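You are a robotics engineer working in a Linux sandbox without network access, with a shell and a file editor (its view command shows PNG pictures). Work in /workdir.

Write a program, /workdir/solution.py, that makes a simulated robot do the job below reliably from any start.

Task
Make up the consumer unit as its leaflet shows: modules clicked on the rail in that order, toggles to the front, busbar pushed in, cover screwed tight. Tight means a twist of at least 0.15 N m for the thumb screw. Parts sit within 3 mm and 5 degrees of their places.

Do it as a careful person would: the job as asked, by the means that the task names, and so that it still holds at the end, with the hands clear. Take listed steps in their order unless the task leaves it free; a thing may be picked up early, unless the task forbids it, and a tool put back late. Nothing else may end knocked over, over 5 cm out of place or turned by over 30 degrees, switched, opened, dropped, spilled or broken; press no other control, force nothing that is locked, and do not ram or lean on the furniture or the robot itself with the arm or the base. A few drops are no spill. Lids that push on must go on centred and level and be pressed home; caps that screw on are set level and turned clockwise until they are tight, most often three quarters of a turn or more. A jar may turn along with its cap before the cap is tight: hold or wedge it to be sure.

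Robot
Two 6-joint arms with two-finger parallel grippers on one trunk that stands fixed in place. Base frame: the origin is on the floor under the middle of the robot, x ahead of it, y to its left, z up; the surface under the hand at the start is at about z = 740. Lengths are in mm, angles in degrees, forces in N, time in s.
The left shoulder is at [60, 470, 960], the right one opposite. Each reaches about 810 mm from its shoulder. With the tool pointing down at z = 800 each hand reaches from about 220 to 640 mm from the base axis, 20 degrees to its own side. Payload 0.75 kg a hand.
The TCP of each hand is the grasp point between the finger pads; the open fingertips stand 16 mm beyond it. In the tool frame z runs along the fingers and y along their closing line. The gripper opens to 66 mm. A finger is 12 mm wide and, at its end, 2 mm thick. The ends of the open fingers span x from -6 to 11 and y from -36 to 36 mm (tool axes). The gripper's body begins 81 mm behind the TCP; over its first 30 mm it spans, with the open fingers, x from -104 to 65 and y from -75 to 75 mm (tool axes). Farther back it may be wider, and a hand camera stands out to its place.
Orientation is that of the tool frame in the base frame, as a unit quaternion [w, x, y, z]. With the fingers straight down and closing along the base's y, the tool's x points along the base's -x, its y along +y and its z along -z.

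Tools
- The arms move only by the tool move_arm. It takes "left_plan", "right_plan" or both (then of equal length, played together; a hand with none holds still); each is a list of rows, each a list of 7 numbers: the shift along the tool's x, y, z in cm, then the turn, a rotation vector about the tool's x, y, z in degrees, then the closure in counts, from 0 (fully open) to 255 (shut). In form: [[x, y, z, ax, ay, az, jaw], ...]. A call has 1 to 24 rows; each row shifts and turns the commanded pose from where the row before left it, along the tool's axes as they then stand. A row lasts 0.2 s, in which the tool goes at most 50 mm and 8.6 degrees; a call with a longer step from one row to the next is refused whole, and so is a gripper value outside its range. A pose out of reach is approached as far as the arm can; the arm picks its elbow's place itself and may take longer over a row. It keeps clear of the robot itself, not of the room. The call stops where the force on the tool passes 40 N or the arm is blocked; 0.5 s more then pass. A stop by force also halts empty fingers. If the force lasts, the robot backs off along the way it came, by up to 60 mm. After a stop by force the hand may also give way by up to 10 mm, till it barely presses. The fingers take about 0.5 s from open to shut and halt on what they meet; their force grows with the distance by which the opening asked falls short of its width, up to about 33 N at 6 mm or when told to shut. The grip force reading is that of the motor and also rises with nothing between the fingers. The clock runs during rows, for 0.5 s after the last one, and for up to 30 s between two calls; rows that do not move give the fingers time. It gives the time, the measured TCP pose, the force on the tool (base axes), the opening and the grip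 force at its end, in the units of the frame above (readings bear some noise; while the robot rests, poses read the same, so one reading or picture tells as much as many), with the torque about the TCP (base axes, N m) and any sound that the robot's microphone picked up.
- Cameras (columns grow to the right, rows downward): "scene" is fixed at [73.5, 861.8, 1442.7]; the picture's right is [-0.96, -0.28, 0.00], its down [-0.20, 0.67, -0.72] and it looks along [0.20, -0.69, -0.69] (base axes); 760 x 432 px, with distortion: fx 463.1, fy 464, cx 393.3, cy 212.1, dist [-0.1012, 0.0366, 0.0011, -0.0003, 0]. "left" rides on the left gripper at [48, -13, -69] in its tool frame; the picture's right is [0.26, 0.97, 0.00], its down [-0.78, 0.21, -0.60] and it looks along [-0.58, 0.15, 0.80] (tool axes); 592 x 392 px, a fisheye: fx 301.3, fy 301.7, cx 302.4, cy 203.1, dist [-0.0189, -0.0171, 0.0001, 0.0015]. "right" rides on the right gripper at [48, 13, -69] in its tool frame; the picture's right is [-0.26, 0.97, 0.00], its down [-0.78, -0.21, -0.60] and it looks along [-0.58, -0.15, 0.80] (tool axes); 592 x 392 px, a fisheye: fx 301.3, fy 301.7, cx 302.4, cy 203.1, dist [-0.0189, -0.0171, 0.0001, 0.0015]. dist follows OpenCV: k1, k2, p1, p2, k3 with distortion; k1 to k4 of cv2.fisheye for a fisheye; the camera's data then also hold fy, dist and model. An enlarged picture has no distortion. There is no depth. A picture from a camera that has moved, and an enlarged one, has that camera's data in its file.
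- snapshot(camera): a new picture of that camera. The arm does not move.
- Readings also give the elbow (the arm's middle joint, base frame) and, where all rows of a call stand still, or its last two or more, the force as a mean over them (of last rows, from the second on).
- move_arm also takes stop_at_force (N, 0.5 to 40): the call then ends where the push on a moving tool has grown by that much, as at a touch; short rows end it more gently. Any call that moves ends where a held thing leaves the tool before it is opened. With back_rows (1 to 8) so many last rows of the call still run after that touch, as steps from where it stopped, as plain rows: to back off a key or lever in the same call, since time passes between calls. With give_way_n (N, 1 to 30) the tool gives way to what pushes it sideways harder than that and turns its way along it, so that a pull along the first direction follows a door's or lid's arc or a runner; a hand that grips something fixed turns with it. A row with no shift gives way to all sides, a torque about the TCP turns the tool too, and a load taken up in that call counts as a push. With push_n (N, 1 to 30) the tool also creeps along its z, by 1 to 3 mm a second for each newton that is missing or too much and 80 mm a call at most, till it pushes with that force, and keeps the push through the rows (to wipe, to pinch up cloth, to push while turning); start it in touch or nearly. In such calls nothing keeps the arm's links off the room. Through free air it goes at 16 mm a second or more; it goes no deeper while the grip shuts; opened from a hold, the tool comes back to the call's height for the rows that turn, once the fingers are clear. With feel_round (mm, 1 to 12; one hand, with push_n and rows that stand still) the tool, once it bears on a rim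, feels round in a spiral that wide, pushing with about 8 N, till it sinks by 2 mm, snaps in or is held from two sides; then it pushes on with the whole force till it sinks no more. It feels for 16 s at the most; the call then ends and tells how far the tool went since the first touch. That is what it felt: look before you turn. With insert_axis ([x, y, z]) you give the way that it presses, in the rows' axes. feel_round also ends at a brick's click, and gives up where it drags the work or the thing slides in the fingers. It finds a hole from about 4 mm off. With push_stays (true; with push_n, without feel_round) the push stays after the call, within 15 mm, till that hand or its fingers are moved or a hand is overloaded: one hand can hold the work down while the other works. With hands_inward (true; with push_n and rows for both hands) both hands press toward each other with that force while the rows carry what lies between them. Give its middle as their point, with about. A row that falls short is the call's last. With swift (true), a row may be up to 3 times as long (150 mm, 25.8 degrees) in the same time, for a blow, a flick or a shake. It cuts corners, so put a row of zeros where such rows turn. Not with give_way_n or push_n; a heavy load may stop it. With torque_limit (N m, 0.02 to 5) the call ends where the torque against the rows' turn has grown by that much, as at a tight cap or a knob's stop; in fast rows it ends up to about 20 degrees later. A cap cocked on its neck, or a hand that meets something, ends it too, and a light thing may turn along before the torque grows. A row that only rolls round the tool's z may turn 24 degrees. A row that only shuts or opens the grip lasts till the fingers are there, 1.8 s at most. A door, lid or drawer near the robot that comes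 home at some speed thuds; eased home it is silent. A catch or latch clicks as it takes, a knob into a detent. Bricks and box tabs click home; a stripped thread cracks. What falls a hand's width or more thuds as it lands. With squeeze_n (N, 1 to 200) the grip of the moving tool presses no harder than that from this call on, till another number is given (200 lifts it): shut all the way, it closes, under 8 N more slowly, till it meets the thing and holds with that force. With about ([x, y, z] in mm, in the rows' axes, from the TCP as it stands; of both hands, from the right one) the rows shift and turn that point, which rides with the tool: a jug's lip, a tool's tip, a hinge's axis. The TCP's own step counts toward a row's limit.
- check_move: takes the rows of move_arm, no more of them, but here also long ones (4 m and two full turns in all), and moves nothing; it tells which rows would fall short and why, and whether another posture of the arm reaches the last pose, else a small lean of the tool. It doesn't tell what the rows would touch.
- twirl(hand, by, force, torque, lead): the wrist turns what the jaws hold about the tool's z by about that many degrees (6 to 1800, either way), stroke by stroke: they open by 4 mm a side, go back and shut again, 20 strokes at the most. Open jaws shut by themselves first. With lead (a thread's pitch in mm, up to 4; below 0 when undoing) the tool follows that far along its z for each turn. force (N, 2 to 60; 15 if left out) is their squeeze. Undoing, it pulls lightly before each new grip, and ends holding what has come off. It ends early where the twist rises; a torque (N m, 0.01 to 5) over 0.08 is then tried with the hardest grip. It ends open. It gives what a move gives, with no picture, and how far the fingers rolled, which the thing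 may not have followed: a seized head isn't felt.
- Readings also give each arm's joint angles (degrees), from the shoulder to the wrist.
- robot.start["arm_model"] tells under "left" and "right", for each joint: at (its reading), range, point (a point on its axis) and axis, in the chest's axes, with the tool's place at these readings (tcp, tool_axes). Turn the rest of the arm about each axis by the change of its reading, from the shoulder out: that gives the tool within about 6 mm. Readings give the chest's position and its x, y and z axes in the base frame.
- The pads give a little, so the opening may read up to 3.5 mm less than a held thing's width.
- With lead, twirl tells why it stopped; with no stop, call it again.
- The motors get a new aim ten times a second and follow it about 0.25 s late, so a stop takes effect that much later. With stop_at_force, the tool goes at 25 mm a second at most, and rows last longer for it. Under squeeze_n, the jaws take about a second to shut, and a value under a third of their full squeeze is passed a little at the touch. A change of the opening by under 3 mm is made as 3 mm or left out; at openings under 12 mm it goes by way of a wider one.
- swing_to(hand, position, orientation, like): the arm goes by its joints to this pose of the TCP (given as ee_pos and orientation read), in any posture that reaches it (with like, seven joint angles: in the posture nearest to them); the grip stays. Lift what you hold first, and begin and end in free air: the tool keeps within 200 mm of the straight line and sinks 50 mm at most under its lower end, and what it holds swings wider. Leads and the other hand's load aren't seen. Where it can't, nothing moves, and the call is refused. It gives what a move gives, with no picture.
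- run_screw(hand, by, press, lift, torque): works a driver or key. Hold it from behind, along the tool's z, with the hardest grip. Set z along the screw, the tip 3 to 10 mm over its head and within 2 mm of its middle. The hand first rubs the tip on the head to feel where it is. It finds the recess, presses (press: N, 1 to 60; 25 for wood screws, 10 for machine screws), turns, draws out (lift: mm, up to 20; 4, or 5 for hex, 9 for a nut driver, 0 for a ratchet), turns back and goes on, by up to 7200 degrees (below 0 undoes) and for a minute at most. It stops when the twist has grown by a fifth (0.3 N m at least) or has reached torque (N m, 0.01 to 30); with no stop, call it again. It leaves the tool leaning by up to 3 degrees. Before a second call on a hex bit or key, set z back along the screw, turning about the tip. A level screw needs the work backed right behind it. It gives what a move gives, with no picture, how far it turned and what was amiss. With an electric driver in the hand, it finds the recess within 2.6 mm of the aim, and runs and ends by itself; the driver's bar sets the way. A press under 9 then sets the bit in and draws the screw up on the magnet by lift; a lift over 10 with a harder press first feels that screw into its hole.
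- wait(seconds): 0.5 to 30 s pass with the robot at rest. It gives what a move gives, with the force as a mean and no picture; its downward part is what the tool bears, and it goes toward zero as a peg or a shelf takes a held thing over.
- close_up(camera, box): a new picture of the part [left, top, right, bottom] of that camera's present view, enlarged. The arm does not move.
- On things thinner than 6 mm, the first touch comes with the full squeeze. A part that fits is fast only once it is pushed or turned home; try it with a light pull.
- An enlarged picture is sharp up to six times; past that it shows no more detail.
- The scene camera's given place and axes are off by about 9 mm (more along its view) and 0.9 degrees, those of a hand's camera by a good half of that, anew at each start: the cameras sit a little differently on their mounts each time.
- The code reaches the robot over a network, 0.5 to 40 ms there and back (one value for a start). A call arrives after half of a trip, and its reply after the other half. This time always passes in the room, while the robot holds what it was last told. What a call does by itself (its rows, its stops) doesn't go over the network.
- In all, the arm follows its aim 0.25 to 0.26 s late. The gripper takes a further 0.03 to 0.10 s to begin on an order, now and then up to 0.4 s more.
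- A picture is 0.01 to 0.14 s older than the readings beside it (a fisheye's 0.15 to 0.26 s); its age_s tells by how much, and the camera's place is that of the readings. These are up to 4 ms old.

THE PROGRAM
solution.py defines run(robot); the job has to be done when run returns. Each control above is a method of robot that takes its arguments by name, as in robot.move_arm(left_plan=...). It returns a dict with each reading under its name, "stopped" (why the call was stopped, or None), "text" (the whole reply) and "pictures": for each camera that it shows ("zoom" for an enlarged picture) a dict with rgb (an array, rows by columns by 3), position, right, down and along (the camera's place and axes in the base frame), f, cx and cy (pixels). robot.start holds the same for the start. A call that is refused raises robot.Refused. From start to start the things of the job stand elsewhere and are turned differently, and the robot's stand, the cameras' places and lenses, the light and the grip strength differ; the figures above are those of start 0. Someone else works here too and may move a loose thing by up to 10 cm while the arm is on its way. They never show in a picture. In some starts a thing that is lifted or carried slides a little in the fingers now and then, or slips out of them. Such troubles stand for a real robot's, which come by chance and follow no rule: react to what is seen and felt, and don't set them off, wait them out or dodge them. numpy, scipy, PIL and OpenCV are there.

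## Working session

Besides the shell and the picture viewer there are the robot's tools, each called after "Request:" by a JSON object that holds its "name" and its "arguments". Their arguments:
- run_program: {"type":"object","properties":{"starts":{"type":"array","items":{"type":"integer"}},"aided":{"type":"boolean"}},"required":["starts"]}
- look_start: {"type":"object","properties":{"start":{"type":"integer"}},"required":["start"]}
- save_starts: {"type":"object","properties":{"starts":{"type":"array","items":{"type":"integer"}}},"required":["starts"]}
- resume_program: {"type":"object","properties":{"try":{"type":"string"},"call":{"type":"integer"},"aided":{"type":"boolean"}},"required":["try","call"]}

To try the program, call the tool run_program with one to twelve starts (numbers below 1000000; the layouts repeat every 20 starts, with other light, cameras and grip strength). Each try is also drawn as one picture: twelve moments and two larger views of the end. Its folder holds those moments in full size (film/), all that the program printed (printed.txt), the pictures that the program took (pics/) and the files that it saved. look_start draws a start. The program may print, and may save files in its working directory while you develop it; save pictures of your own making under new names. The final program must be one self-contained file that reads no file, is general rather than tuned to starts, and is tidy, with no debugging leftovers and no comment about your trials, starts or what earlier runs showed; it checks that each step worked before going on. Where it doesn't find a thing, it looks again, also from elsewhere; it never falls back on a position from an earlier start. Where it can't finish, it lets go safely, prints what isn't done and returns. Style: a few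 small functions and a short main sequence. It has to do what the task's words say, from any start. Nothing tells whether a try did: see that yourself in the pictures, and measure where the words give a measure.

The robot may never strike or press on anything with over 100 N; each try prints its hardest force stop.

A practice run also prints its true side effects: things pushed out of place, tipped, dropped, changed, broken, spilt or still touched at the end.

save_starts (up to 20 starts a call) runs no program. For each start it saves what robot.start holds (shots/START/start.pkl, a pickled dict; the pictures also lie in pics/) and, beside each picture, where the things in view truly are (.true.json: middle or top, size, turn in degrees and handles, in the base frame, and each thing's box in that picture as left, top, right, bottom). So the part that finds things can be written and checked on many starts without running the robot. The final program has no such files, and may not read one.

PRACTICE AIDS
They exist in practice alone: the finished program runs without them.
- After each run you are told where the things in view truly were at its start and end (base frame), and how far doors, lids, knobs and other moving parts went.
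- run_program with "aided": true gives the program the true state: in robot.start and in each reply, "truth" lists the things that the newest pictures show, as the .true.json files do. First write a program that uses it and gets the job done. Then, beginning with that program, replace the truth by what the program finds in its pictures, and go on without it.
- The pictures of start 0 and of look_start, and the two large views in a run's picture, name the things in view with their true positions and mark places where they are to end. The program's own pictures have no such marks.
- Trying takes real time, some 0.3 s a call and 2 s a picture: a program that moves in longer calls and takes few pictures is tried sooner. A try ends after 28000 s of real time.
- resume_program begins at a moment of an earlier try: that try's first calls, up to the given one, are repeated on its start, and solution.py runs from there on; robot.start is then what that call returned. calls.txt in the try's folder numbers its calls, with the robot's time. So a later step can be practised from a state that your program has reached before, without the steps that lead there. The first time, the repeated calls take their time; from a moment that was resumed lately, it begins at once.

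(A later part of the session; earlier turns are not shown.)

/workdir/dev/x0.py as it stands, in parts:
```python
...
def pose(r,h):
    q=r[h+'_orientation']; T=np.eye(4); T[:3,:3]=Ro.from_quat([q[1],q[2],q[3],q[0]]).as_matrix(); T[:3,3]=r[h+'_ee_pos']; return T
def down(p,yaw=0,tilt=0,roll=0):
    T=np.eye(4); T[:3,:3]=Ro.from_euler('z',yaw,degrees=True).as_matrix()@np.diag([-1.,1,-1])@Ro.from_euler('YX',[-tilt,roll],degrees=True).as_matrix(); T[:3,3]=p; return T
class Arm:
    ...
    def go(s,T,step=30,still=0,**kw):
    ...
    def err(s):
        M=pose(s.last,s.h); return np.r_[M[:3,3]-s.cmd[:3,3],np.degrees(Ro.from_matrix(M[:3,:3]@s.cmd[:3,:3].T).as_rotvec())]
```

Request:
{"name": "run_program", "arguments": {"starts": [0]}}

```text
start 0: the program ran to its end; ended at 33 s after 47 calls; force stops 0; side effects: none; picture: runs/006_start0/film.png
truly, at the start (base frame, mm): consumer unit middle [303.0, 163.0, 779.0], turned -91.0 degrees; comb busbar middle [453.0, 191.0, 756.0], turned -91.0 degrees; unit cover middle [317.0, 448.0, 778.0], turned -91.0 degrees; red main switch middle [406.0, -28.0, 785.0], turned -91.0 degrees; black trip switch middle [270.0, -77.0, 785.0], turned -91.0 degrees; blue breaker middle [404.0, -138.0, 785.0], turned -91.0 degrees; yellow breaker middle [403.0, -233.0, 785.0], turned -91.0 degrees; blue breaker middle [269.0, -187.0, 785.0], turned -91.0 degrees; green breaker middle [405.0, -88.0, 785.0], turned -91.0 degrees; yellow breaker middle [271.0, -17.0, 785.0], turned -91.0 degrees; green breaker middle [269.0, -137.0, 785.0], turned -91.0 degrees; blank module middle [404.0, -188.0, 781.0], turned -91.0 degrees; thumb screw middle [447.0, 86.0, 765.0], turned -91.0 degrees; thumb screw middle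 [471.0, 34.0, 760.0], turned -124.0 degrees; consumer unit kit board middle [333.0, 163.0, 751.0], turned -91.0 degrees; consumer unit leaflet middle [649.0, 110.0, 873.0], turned -89.0 degrees
truly, at the end (base frame, mm): consumer unit middle [303.0, 163.0, 779.0], turned -91.0 degrees; comb busbar middle [453.0, 191.0, 756.0], turned -91.0 degrees; unit cover middle [317.0, 448.0, 778.0], turned -91.0 degrees; red main switch middle [406.0, -28.0, 785.0], turned -91.0 degrees; black trip switch middle [270.0, -77.0, 785.0], turned -91.0 degrees; blue breaker middle [404.0, -138.0, 785.0], turned -91.0 degrees; yellow breaker middle [403.0, -233.0, 785.0], turned -91.0 degrees; blue breaker middle [269.0, -187.0, 785.0], turned -91.0 degrees; green breaker middle [405.0, -88.0, 785.0], turned -91.0 degrees; yellow breaker middle [271.0, -17.0, 785.0], turned -91.0 degrees; green breaker middle [269.0, -137.0, 785.0], turned -91.0 degrees; blank module middle [404.0, -188.0, 781.0], turned -91.0 degrees; thumb screw middle [447.0, 86.0, 765.0], turned -91.0 degrees; thumb screw middle [471.0, 34.0, 760.0], turned -124.0 degrees; consumer unit kit board middle [333.0, 163.0, 751.0], turned -91.0 degrees; consumer unit leaflet middle [649.0, 110.0, 873.0], turned -89.0 degrees
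0.69  0.11] pos [296.7, 169.2, 924.5] F [2.4, -0.8, -3.4] None
ax1 -1 17.4 err [-1.7   3.7  -4.6   0.69  0.57  0.11] pos [296.3, 167.7, 925.4] F [-4.1, 5.5, -5.0] None
ax1 -1 18.1 err [-0.2   2.5  -1.7   0.23  0.23  0.11] pos [297.8, 164.5, 928.3] F [-5.2, 8.8, -5.4] None
ax1 -1 18.8 err [-0.5   2.3   0.    0.11  0.11  0.11] pos [297.5, 162.3, 930.0] F [-6.8, 9.2, -4.5] None
ax1 -1 19.5 err [-0.5   2.7   1.6  -0.11  0.    0.11] pos [297.5, 160.7, 931.6] F [-7.6, 10.4, -4.0] None
ax2 1 20.2 err [-1.    2.7   0.    0.    0.11  0.11] pos [297.0, 160.7, 932.0] F [-6.6, 9.4, -4.3] None
ax2 1 21.0 err [-1.    2.7  -1.5   0.11  0.23  0.11] pos [297.0, 160.7, 932.5] F [-6.5, 7.9, -5.1] None
ax2 1 21.7 err [-1.3   2.7  -2.2   0.23  0.23  0.11] pos [296.7, 160.7, 933.8] F [-6.3, 7.6, -6.3] None
ax2 1 22.4 err [-0.9   2.1  -1.8   0.34  0.34  0.11] pos [297.1, 160.1, 936.2] F [-5.7, 7.7, -5.2] None
ax2 1 23.1 err [-1.1   2.3  -3.4   0.46  0.34  0.11] pos [296.9, 160.3, 936.6] F [-4.9, 6.7, -5.5] None
ax2 -1 23.8 err [-0.7   2.   -1.    0.34  0.34  0.11] pos [297.3, 160.0, 937.0] F [-4.5, 7.2, -2.8] None
ax2 -1 24.6 err [-0.5   1.7   1.1   0.34  0.34  0.11] pos [297.5, 159.7, 937.1] F [-1.4, 2.4, 1.5] None
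ax2 -1 25.3 err [0.1 0.7 3.1 0.  0.  0. ] pos [298.1, 158.7, 937.1] F [-0.4, 1.2, 1.1] None
ax2 -1 26.0 err [ 0.9  -0.3   5.   -0.34 -0.23  0.  ] pos [298.9, 157.7, 937.0] F [-1.0, 0.4, 3.5] None
ax2 -1 26.7 err [ 1.4  -1.5   6.9  -0.57 -0.46  0.  ] pos [299.4, 156.5, 936.9] F [2.9, -2.2, 5.5] None
ax2 -1 27.4 err [ 1.9  -1.9   7.8  -0.69 -0.46  0.  ] pos [299.9, 156.1, 935.8] F [1.5, -1.5, 7.0] None
ry 1 28.1 err [-0.2  -1.7   6.3  -0.57 -0.77  0.  ] pos [297.8, 156.3, 934.3] F [-4.0, 2.8, 1.9] None
ry 1 28.9 err [-1.6  -0.3   2.7  -0.23 -0.4  -0.11] pos [296.4, 157.7, 930.7] F [-9.7, 10.0, -3.5] None
ry 1 29.6 err [-1.7   0.2   2.8  -0.23 -0.71 -0.11] pos [296.3, 158.2, 930.8] F [-9.2, 11.4, -2.4] None
ry 1 30.3 err [-1.2  -0.5   2.9  -0.35 -0.56 -0.22] pos [296.8, 157.5, 930.9] F [-10.4, 10.8, -2.8] None
ry -1 31.0 err [ 0.9  -0.6   2.6  -0.35 -0.14 -0.22] pos [298.9, 157.4, 930.6] F [1.9, -1.1, 2.9] None
ry -1 31.7 err [ 1.5  -1.1   1.5  -0.34  0.18  0.01] pos [299.5, 156.9, 929.5] F [6.1, -5.8, 2.8] None
ry -1 32.4 err [ 0.8  -1.   -1.2   0.34  0.26  0.11] pos [298.8, 157.0, 926.8] F [7.4, -8.0, 3.0] None
ry -1 33.2 err [ 0.9  -1.   -2.4   0.46  0.46  0.11] pos [298.9, 157.0, 925.6] F [8.2, -8.6, 1.7] None
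28.608171701431274
1.063962697982788
2.1602790355682373
```

```bash
cd /workdir; head -24 runs/006_start0/printed.txt
```

```text
go 1.6 err [ 0.9  -1.4  -3.7   0.69  0.57  0.11] pos [300.9, 158.6, 926.3] F [8.9, -11.0, 0.2] None
null 2.3 err [ 0.8  -1.   -4.5   0.69  0.57  0.11] pos [300.8, 159.0, 925.5] F [9.9, -10.5, 0.3] None
null 3.0 err [ 0.7  -0.9  -4.5   0.69  0.57  0.11] pos [300.7, 159.1, 925.5] F [9.1, -9.8, 0.6] None
null 3.7 err [ 0.6  -0.9  -4.6   0.69  0.57  0.11] pos [300.6, 159.1, 925.4] F [8.9, -9.8, -0.1] None
ax0 1 4.4 err [-1.   -0.5  -4.6   0.69  0.57  0.  ] pos [301.0, 159.5, 925.4] F [2.4, -5.8, -2.4] None
ax0 1 5.2 err [-2.7  -0.3  -4.4   0.69  0.57  0.  ] pos [301.3, 159.7, 925.6] F [-0.2, -1.1, -3.3] None
ax0 1 5.9 err [-2.7   0.8  -4.    0.69  0.57  0.  ] pos [303.3, 160.8, 926.0] F [-5.6, 4.2, -4.5] None
ax0 1 6.6 err [-2.7   0.8  -3.    0.46  0.46  0.  ] pos [305.3, 160.8, 927.0] F [-5.8, 5.1, -4.4] None
ax0 1 7.3 err [-2.4   1.2  -2.    0.34  0.34  0.  ] pos [307.6, 161.2, 928.0] F [-6.3, 6.6, -4.8] None
ax0 -1 8.0 err [-0.3   1.1  -1.6   0.34  0.34  0.  ] pos [307.7, 161.1, 928.4] F [-1.1, -0.1, -2.3] None
ax0 -1 8.8 err [ 1.    0.5  -1.7   0.34  0.34  0.11] pos [307.0, 160.5, 928.3] F [1.1, -1.0, -1.5] None
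ax0 -1 9.5 err [ 2.   -0.1  -1.6   0.34  0.34  0.11] pos [306.0, 159.9, 928.4] F [7.1, -7.4, 0.4] None
ax0 -1 10.2 err [ 1.7  -0.2  -2.9   0.46  0.46  0.11] pos [303.7, 159.8, 927.1] F [8.1, -10.6, 1.3] None
ax0 -1 10.9 err [ 1.2  -0.3  -4.1   0.69  0.57  0.11] pos [301.2, 159.7, 925.9] F [8.7, -10.5, 0.9] None
ax0 -1 11.6 err [ 1.9  -0.6  -4.6   0.69  0.57  0.11] pos [299.9, 159.4, 925.4] F [10.5, -11.9, 1.5] None
ax1 1 12.3 err [ 0.3  -1.4  -6.9   0.92  0.8   0.11] pos [298.3, 160.6, 923.1] F [9.9, -12.8, -0.8] None
ax1 1 13.1 err [-0.7  -1.6  -6.8   0.92  0.8   0.  ] pos [297.3, 162.4, 923.2] F [9.5, -13.6, -0.1] None
ax1 1 13.8 err [-1.1  -1.   -6.6   0.92  0.8   0.  ] pos [296.9, 165.0, 923.4] F [9.2, -13.5, 0.3] None
ax1 1 14.5 err [-1.3  -0.8  -5.8   0.92  0.8   0.  ] pos [296.7, 167.2, 924.2] F [8.5, -13.2, 0.6] None
ax1 1 15.2 err [-0.5  -1.   -5.2   0.92  0.69  0.  ] pos [297.5, 169.0, 924.8] F [9.0, -12.5, 0.1] None
ax1 -1 15.9 err [-0.9   1.6  -5.7   0.92  0.8   0.  ] pos [297.1, 169.6, 924.3] F [5.2, -7.3, -1.9] None
ax1 -1 16.6 err [-1.3   3.2  -5.5   0.92  0.69  0.11] pos [296.7, 169.2, 924.5] F [2.4, -0.8, -3.4] None
ax1 -1 17.4 err [-1.7   3.7  -4.6   0.69  0.57  0.11] pos [296.3, 167.7, 925.4] F [-4.1, 5.5, -5.0] None
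ax1 -1 18.1 err [-0.2   2.5  -1.7   0.23  0.23  0.11] pos [297.8, 164.5, 928.3] F [-5.2, 8.8, -5.4] None
```

```bash
cd /workdir
cat >> dev/x0.py <<'EOF'
def campose(T,h):
    s=-1 if h=='left' else 1
    r=np.array([-.26*s,.97,0]); a=np.array([-.58,-.15*s,.8]); a/=np.linalg.norm(a); r-=a*(r@a); r/=np.linalg.norm(r)
    C=np.eye(4); C[:3,:3]=np.c_[r,np.cross(a,r),a]; C[:3,3]=[48,13*s,-69]; return T@C
def zoom_at(robot,arm,P,size):
    C=campose(pose(arm.last,arm.h),arm.h); c=C[:3,:3].T@(np.array(P)-C[:3,3]); p=robot.start['pictures'][arm.h]
    th=np.arctan2(np.hypot(c[0],c[1]),c[2]); x,y=c[:2]/np.hypot(c[0],c[1])*th*p['f']+[p['cx'],p['cy']]
    w=size/np.linalg.norm(c)*p['f']/2
    return robot.close_up(camera=arm.h,box=[float(v) for v in [max(0,x-w),max(0,y-w),min(591,x+w),min(391,y+w)]])
def view(robot,arm,P,dist,size,yaw=0,tilt=0,off=20):
    T=down([0,0,0],yaw,tilt); C=campose(T,arm.h)
    d=C[:3,:3]@np.array([0,-np.sin(np.radians(off)),np.cos(np.radians(off))])
    T[:3,3]=np.array(P)-d*dist-C[:3,3]
    arm.go(T,still=2); print(T[:3,3],arm.err(),arm.last['stopped'])
    return zoom_at(robot,arm,P,size)
EOF
cat > solution.py <<'EOF'
import sys; sys.path.insert(0,'/workdir/dev')
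from x0 import *
def run(robot):
    a=Arm(robot,'left'); b=Arm(robot,'right')
    b.go(down([250,-330,1050]))
    U=[303,163,770]
    view(robot,a,U,330,300,0,-15)
    view(robot,a,U,330,300,-90,0)
    view(robot,a,U,330,300,60,0)
    view(robot,a,[315,250,765],200,110,0,0)
    view(robot,a,[315,75,765],200,110,0,0)
    view(robot,a,[315,250,765],200,110,-90,10)
    view(robot,a,[250,130,775],200,120,-90,15)
    view(robot,a,[453,191,756],200,150,0,-15)
    view(robot,a,[453,191,756],200,150,-90,10)
    view(robot,a,[455,60,760],200,110,-30,0)
    view(robot,a,[317,448,790],330,300,0,-15)
    view(robot,a,[317,448,790],330,300,-80,0)
    a.go(down([300,300,1050]))
    view(robot,b,[406,-28,790],200,120,0,10)
    view(robot,b,[406,-28,790],200,120,80,-10)
    view(robot,b,[403,-210,790],200,120,0,10)
    view(robot,b,[403,-210,790],200,120,90,25)
    view(robot,b,[270,-187,790],200,120,90,25)
    view(robot,b,[270,-50,790],200,130,30,0)
EOF
cat > dev/mont.py <<'EOF'
import cv2,numpy as np,glob,sys
# mont.py out cols size files...
out,cols,size=sys.argv[1],int(sys.argv[2]),int(sys.argv[3])
ims=[]
for f in sys.argv[4:]:
    i=cv2.imread(f); i=cv2.resize(i,(size,int(size*i.shape[0]/i.shape[1])),interpolation=cv2.INTER_AREA if size<i.shape[1] else cv2.INTER_CUBIC)
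    cv2.putText(i,f.split('/')[-1][:-4],(4,14),0,0.45,(0,255,255),1); ims.append(i)
H=max(i.shape[0] for i in ims); ims=[np.pad(i,((0,H-i.shape[0]),(0,0),(0,0))) for i in ims]
while len(ims)%cols: ims.append(ims[0]*0)
cv2.imwrite(out,np.vstack([np.hstack(ims[r:r+cols]) for r in range(0,len(ims),cols)]))
EOF
```

```text
(no output)
```

Request:
{"name": "run_program", "arguments": {"starts": [0]}}

```text
start 0: the program ran to its end; ended at 58 s after 38 calls; force stops 0; side effects: none; picture: runs/007_start0/film.png
truly, at the start (base frame, mm): consumer unit middle [303.0, 163.0, 779.0], turned -91.0 degrees; comb busbar middle [453.0, 191.0, 756.0], turned -91.0 degrees; unit cover middle [317.0, 448.0, 778.0], turned -91.0 degrees; red main switch middle [406.0, -28.0, 785.0], turned -91.0 degrees; black trip switch middle [270.0, -77.0, 785.0], turned -91.0 degrees; blue breaker middle [404.0, -138.0, 785.0], turned -91.0 degrees; yellow breaker middle [403.0, -233.0, 785.0], turned -91.0 degrees; blue breaker middle [269.0, -187.0, 785.0], turned -91.0 degrees; green breaker middle [405.0, -88.0, 785.0], turned -91.0 degrees; yellow breaker middle [271.0, -17.0, 785.0], turned -91.0 degrees; green breaker middle [269.0, -137.0, 785.0], turned -91.0 degrees; blank module middle [404.0, -188.0, 781.0], turned -91.0 degrees; thumb screw middle [447.0, 86.0, 765.0], turned -91.0 degrees; thumb screw middle [471.0, 34.0, 760.0], turned -124.0 degrees; consumer unit kit board middle [333.0, 163.0, 751.0], turned -91.0 degrees; consumer unit leaflet middle [649.0, 110.0, 873.0], turned -89.0 degrees
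truly, at the end (base frame, mm): consumer unit middle [303.0, 163.0, 779.0], turned -91.0 degrees; comb busbar middle [453.0, 191.0, 756.0], turned -91.0 degrees; unit cover middle [317.0, 448.0, 778.0], turned -91.0 degrees; red main switch middle [406.0, -28.0, 785.0], turned -91.0 degrees; black trip switch middle [270.0, -77.0, 785.0], turned -91.0 degrees; blue breaker middle [404.0, -138.0, 785.0], turned -91.0 degrees; yellow breaker middle [403.0, -233.0, 785.0], turned -91.0 degrees; blue breaker middle [269.0, -187.0, 785.0], turned -91.0 degrees; green breaker middle [405.0, -88.0, 785.0], turned -91.0 degrees; yellow breaker middle [271.0, -17.0, 785.0], turned -91.0 degrees; green breaker middle [269.0, -137.0, 785.0], turned -91.0 degrees; blank module middle [404.0, -188.0, 781.0], turned -91.0 degrees; thumb screw middle [447.0, 86.0, 765.0], turned -91.0 degrees; thumb screw middle [471.0, 34.0, 760.0], turned -124.0 degrees; consumer unit kit board middle [333.0, 163.0, 751.0], turned -91.0 degrees; consumer unit leaflet middle [649.0, 110.0, 873.0], turned -89.0 degrees
[ 323.72  152.85 1020.02] [ 1.58 -2.35  7.18 -1.07 -1.11 -0.21] None
[ 292.85  207.69 1016.87] [ 2.75 -1.49 -4.17  0.57  0.73  0.65] None
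[ 289.44  119.22 1016.87] [-0.14  3.38  1.83 -0.34 -0.33 -0.41] None
[306.82 248.97 887.43] [-1.52 -2.07 -3.13  0.34  0.69  0.23] None
[306.82  73.97 887.43] [-0.32  1.83  2.57  0.   -0.23  0.23] None
[313.97 279.31 884.15] [ 0.53 -2.71 -2.75 -0.06  0.62 -0.3 ] None
[248.97 169.59 891.15] [-0.47  3.31  2.85 -0.03 -0.24  0.03] None
[476.79 189.97 876.38] [-1.49 -1.87  2.12 -0.27  0.06 -0.31] None
[451.97 220.31 875.15] [ -1.37  -2.01 -10.85   0.75   1.28  -0.19] None
[447.4   63.2  882.43] [ 0.1   0.8   2.67 -0.22  0.06  0.09] None
[ 337.72  437.85 1040.02] [ 3.08 -0.85 -4.12 -0.83  0.87 -0.12] None
[ 299.24  490.25 1036.87] [ 2.16 -0.55 -0.27 -0.72  0.75 -0.18] None
[376.69 -26.97 909.15] [-0.69 -1.73  2.65  0.14  0.36 -0.33] None
[407.28 -14.81 911.99] [ -8.38  -2.09   2.81   3.02  -3.1  -15.01] None
[ 373.69 -208.97  909.15] [-55.59  12.57 -18.65   2.21  -2.37 -14.69] None
[ 401.97 -269.15  897.51] [-69.47   9.55 -10.91   3.65  -3.47 -14.76] None
[ 268.97 -246.15  897.51] [-58.87  41.95 -18.71   2.64  -2.94 -14.89] None
[262.4  -53.2  912.43] [ -9.9   33.2   -6.73   3.04  -3.35 -14.82] None
```

```bash
cd /workdir; d=$(ls -d runs/* | tail -1); f=($d/pics/*zoom.png); python3 dev/mont.py tmp/a.png 3 592 ${f[@]:0:9}; python3 dev/mont.py tmp/b.png 3 592 ${f[@]:9:9}
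```

```text
(no output)
```

View /workdir/tmp/a.png

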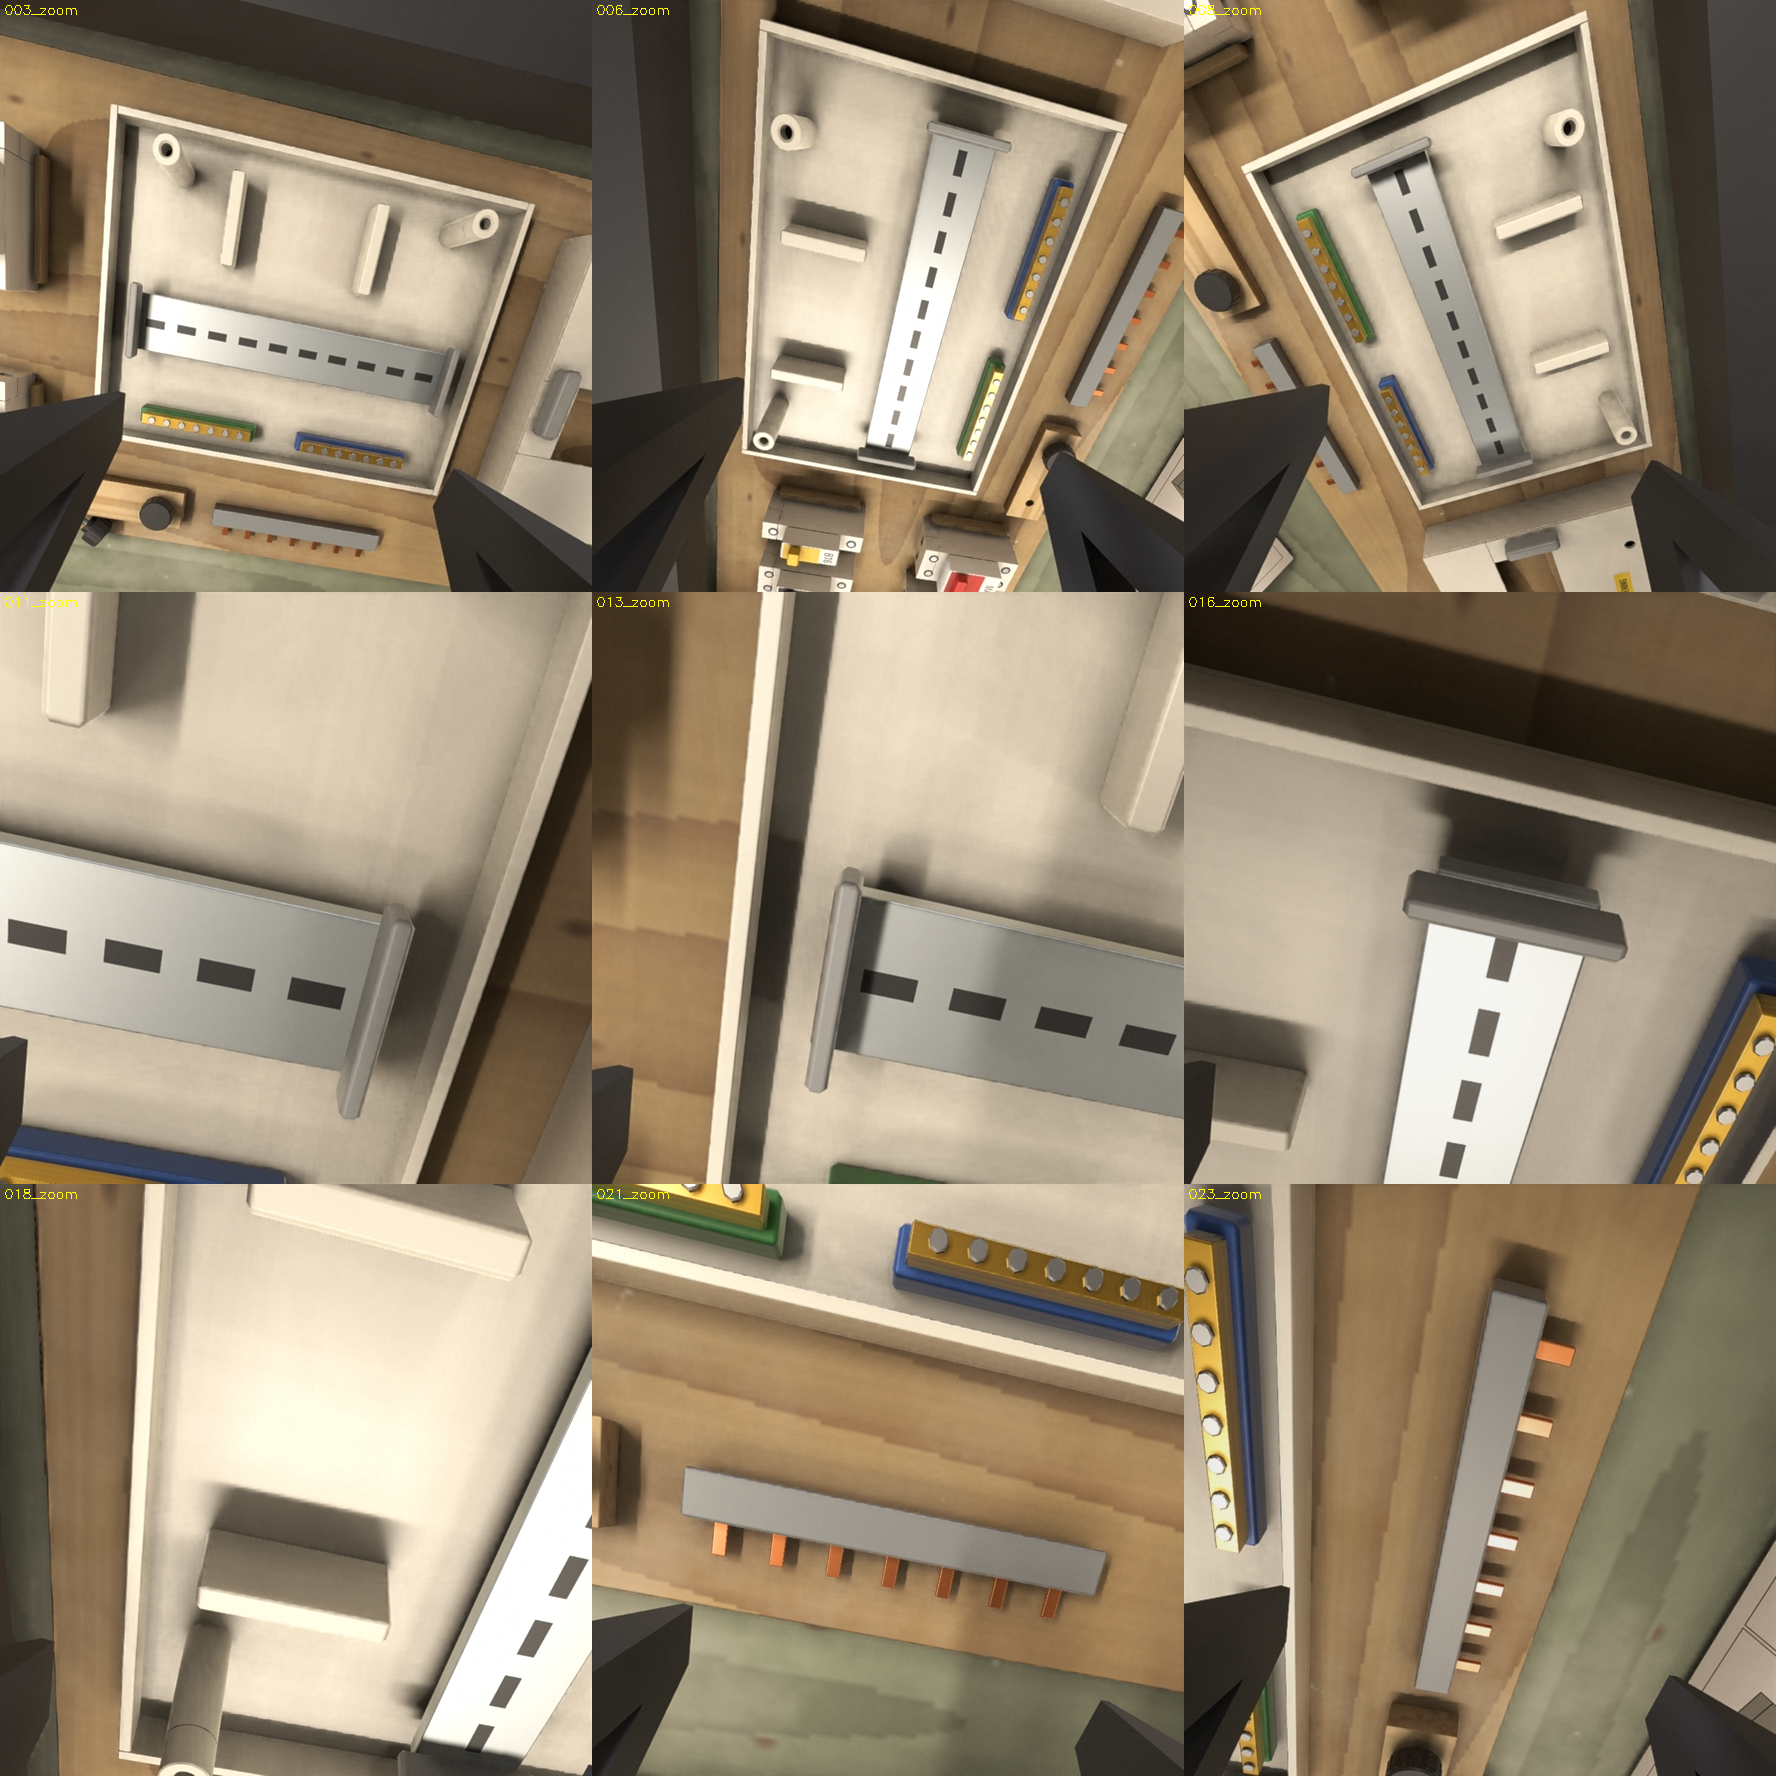

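View /workdir/tmp/b.png

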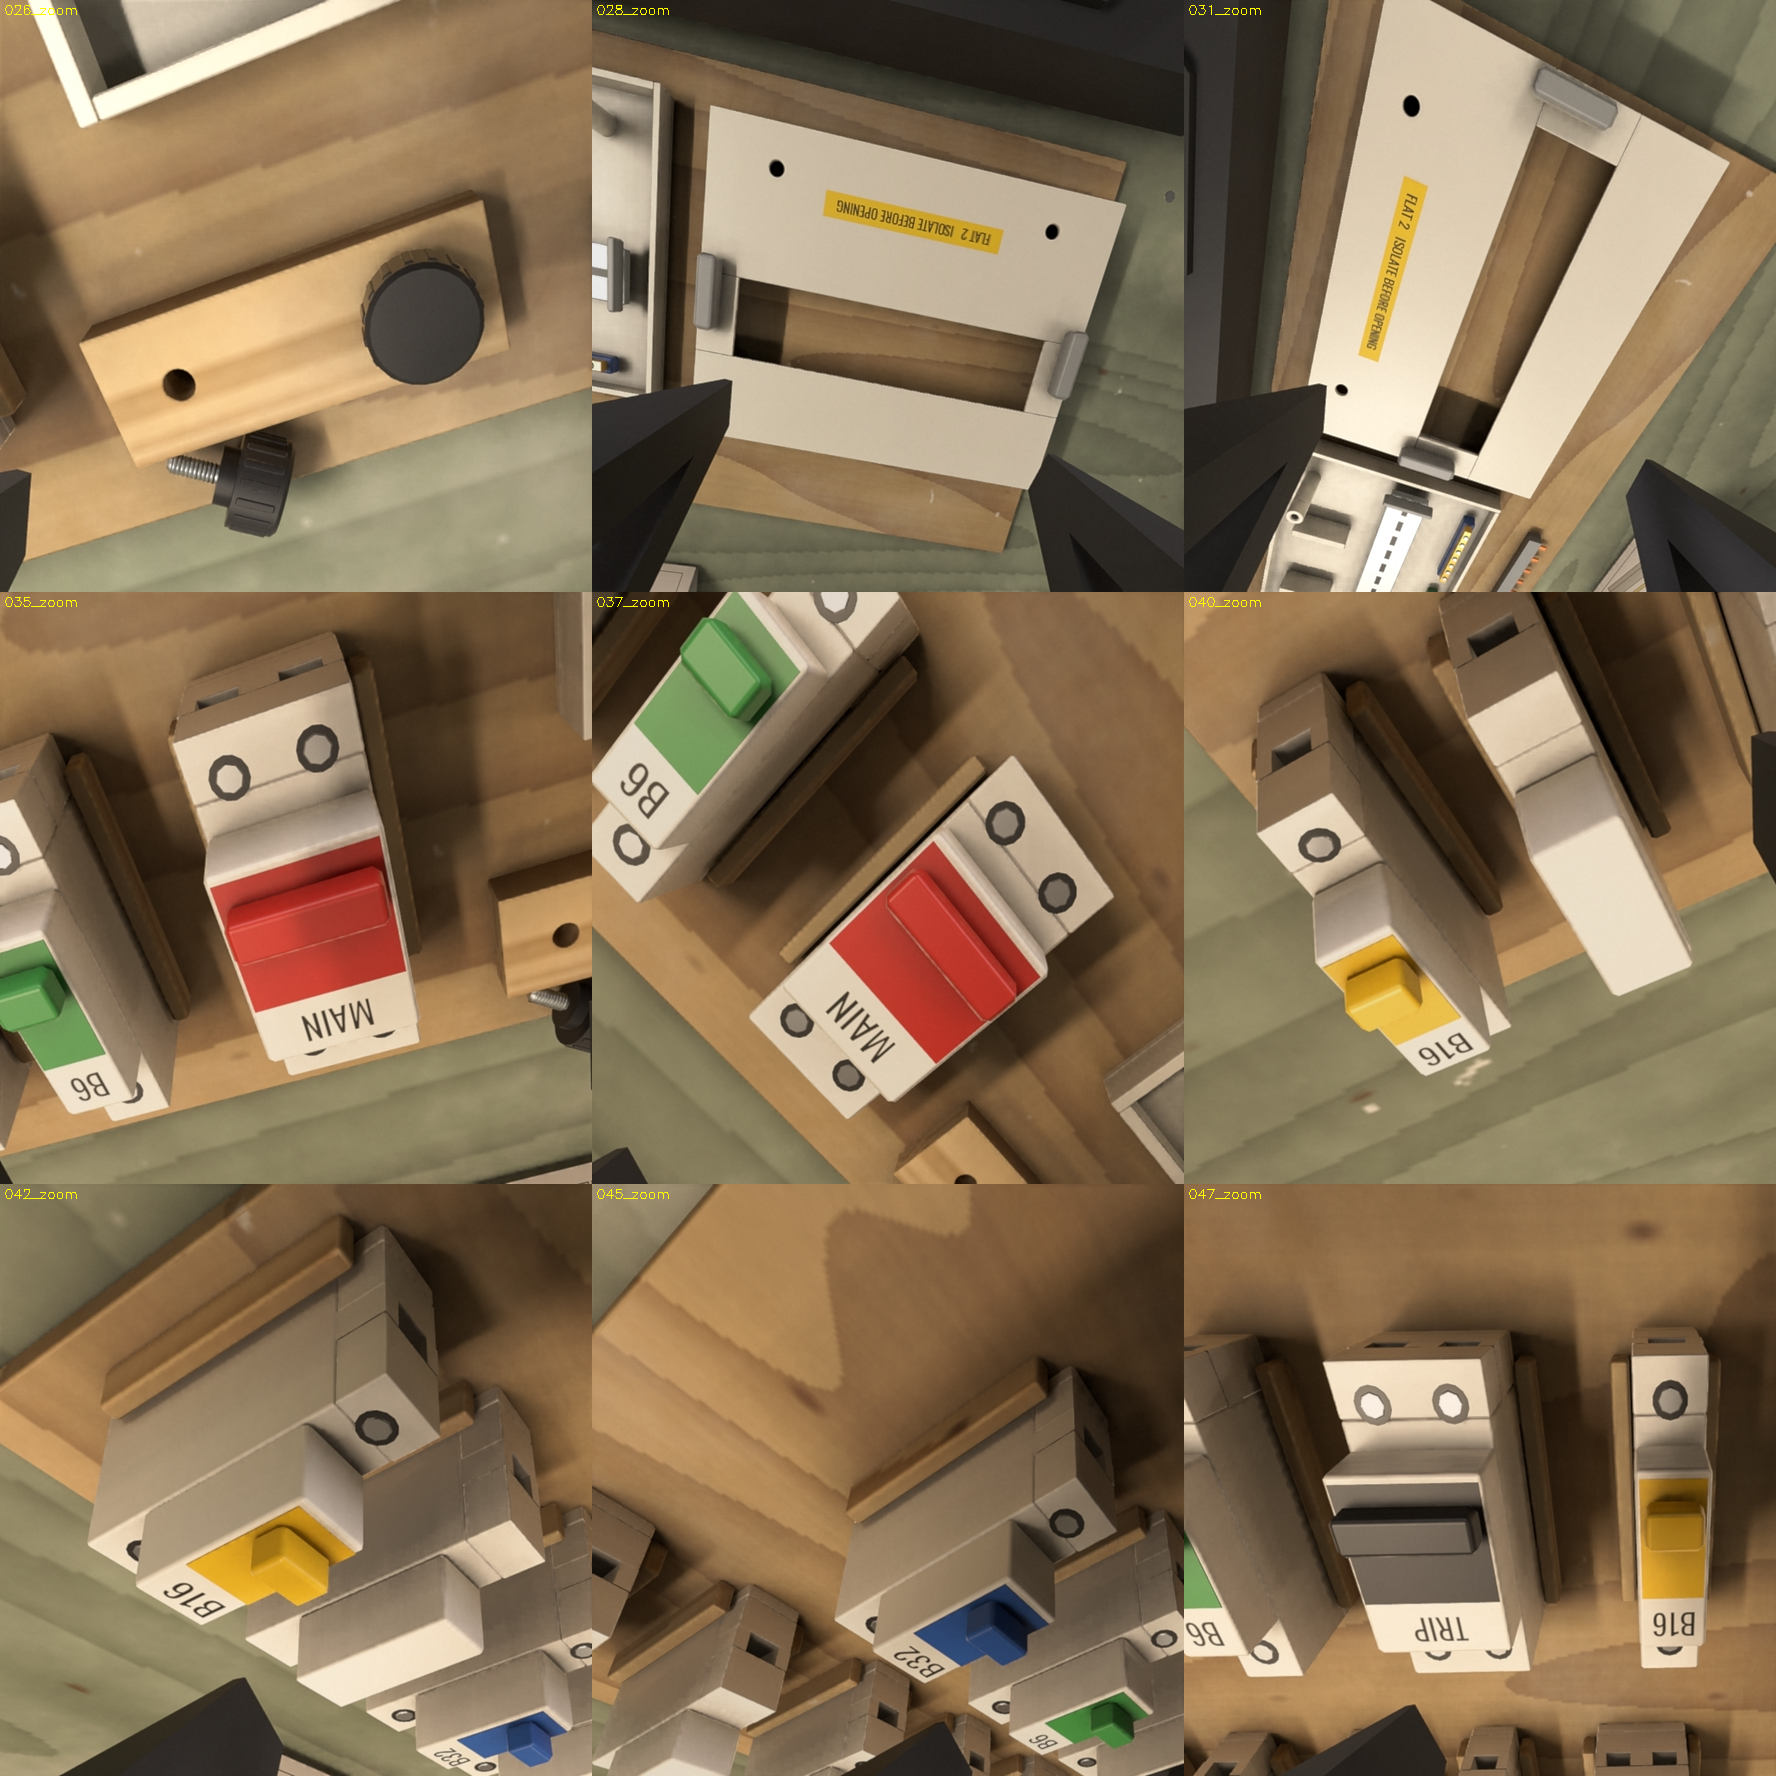

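```bash
cd /workdir; cat > dev/tri.py <<'EOF'
import cv2,numpy as np,json
np.set_printoptions(precision=1,suppress=True,linewidth=200)
def K(f):
    j=json.load(open(f+'.json')); return np.array([[j['f'],0,j['cx']],[0,j.get('fy',j['f']),j['cy']],[0,0,1]]),j
def pnp(f,P,p):
    k,j=K(f); ok,r,t=cv2.solvePnP(np.array(P,float),np.array(p,float),k,None,flags=cv2.SOLVEPNP_SQPNP); r,t=cv2.solvePnPRefineLM(np.array(P,float),np.array(p,float),k,None,r,t)
    R=cv2.Rodrigues(r)[0]; e=cv2.projectPoints(np.array(P,float),r,t,k,None)[0][:,0]-p
    print(f[-8:],'err',np.abs(e).max().round(1),'cam',(-R.T@t).ravel()); return k,R.T,(-R.T@t).ravel()
def ray(c,p): d=c[1]@np.linalg.solve(c[0],[p[0],p[1],1]); return c[2],d/np.linalg.norm(d)
def tri(cs,ps):
    A=np.zeros((3,3));b=np.zeros(3)
    for c,p in zip(cs,ps):
        if p is None: continue
        o,d=ray(c,p); M=np.eye(3)-np.outer(d,d); A+=M; b+=M@o
    return np.linalg.solve(A,b)
def onz(c,p,z,ax=2): o,d=ray(c,p); return o+d*(z-o[ax])/d[ax]
EOF
cat > tmp/t.py <<'EOF'
import sys; sys.path.insert(0,'dev')
from tri import *
D='runs/007_start0/pics/'
h=0
FR,FL,BL,BR=[125,-95,h],[-125,-95,h],[-125,95,h],[125,95,h]
c6=pnp(D+'006_zoom',[FL,BL,BR,FR],[(170,20),(534,125),(385,495),(151,454)])
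c8=pnp(D+'008_zoom',[FR,BR,BL,FL],[(403,12),(58,168),(237,509),(467,445)])
for n,a,b in [('postR',(172,440),(385,127)),('postL',(194,131),(442,434)),('slotL',(369,163),(314,447)),('slotR',(298,441),(218,181)),
 ('ribL front',(192,238),(423,346)),('ribL back',(273,255),(352,365)),('ribR front',(181,372),(397,208)),('ribR back',(251,384),(315,232)),
 ('stopL front',(337,128),(347,463)),('stopL back',(418,146),(292,474)),('stopR front',(267,458),(247,144)),('stopR back',(322,466),(169,174)),
 ('blue first',(473,202),(237,466)),('blue last',(430,311),(202,397)),('green first',(404,383),(172,327)),('green last',(376,454),(123,232))]:
    print(n,tri([c6,c8],[a,b]))
print('outer bottom?')
EOF
python3 tmp/t.py; cat runs/007_start0/pics/006_zoom.json
```

```text
006_zoom err 0.2 cam [-91.2 -26.7 313.6]
008_zoom err 0.7 cam [ 98.  -29.3 317.9]
postR [ 86.5 -73.   34.9]
postL [-85.3 -73.1  36.9]
slotL [-90.6  15.7  -2.9]
slotR [91.4 14.9 -2.9]
ribL front [-34.6 -75.2   7.8]
ribL back [-34.5 -28.1   2. ]
ribR front [ 48.2 -75.1   9.4]
ribR back [ 50.4 -28.2   1.7]
stopL front [-101.3   -6.3   15. ]
stopL back [-103.2   37.9    5.7]
stopR front [101.6  -7.2  12.7]
stopR back [103.   36.6   8.2]
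blue first [-85.4  77.8   0.8]
blue last [-23.   77.3   1.4]
green first [27.7 76.5  0.4]
green last [86.4 75.4  3.8]
outer bottom?
{"position": [282.7, 253.3, 1081.4], "right": [0.9638, 0.2666, -0.01], "down": [0.2215, -0.7788, 0.5869], "along": [0.1487, -0.5678, -0.8096], "f": 476.6, "cx": 296.9, "cy": 481.7, "age_s": 0.25}
```

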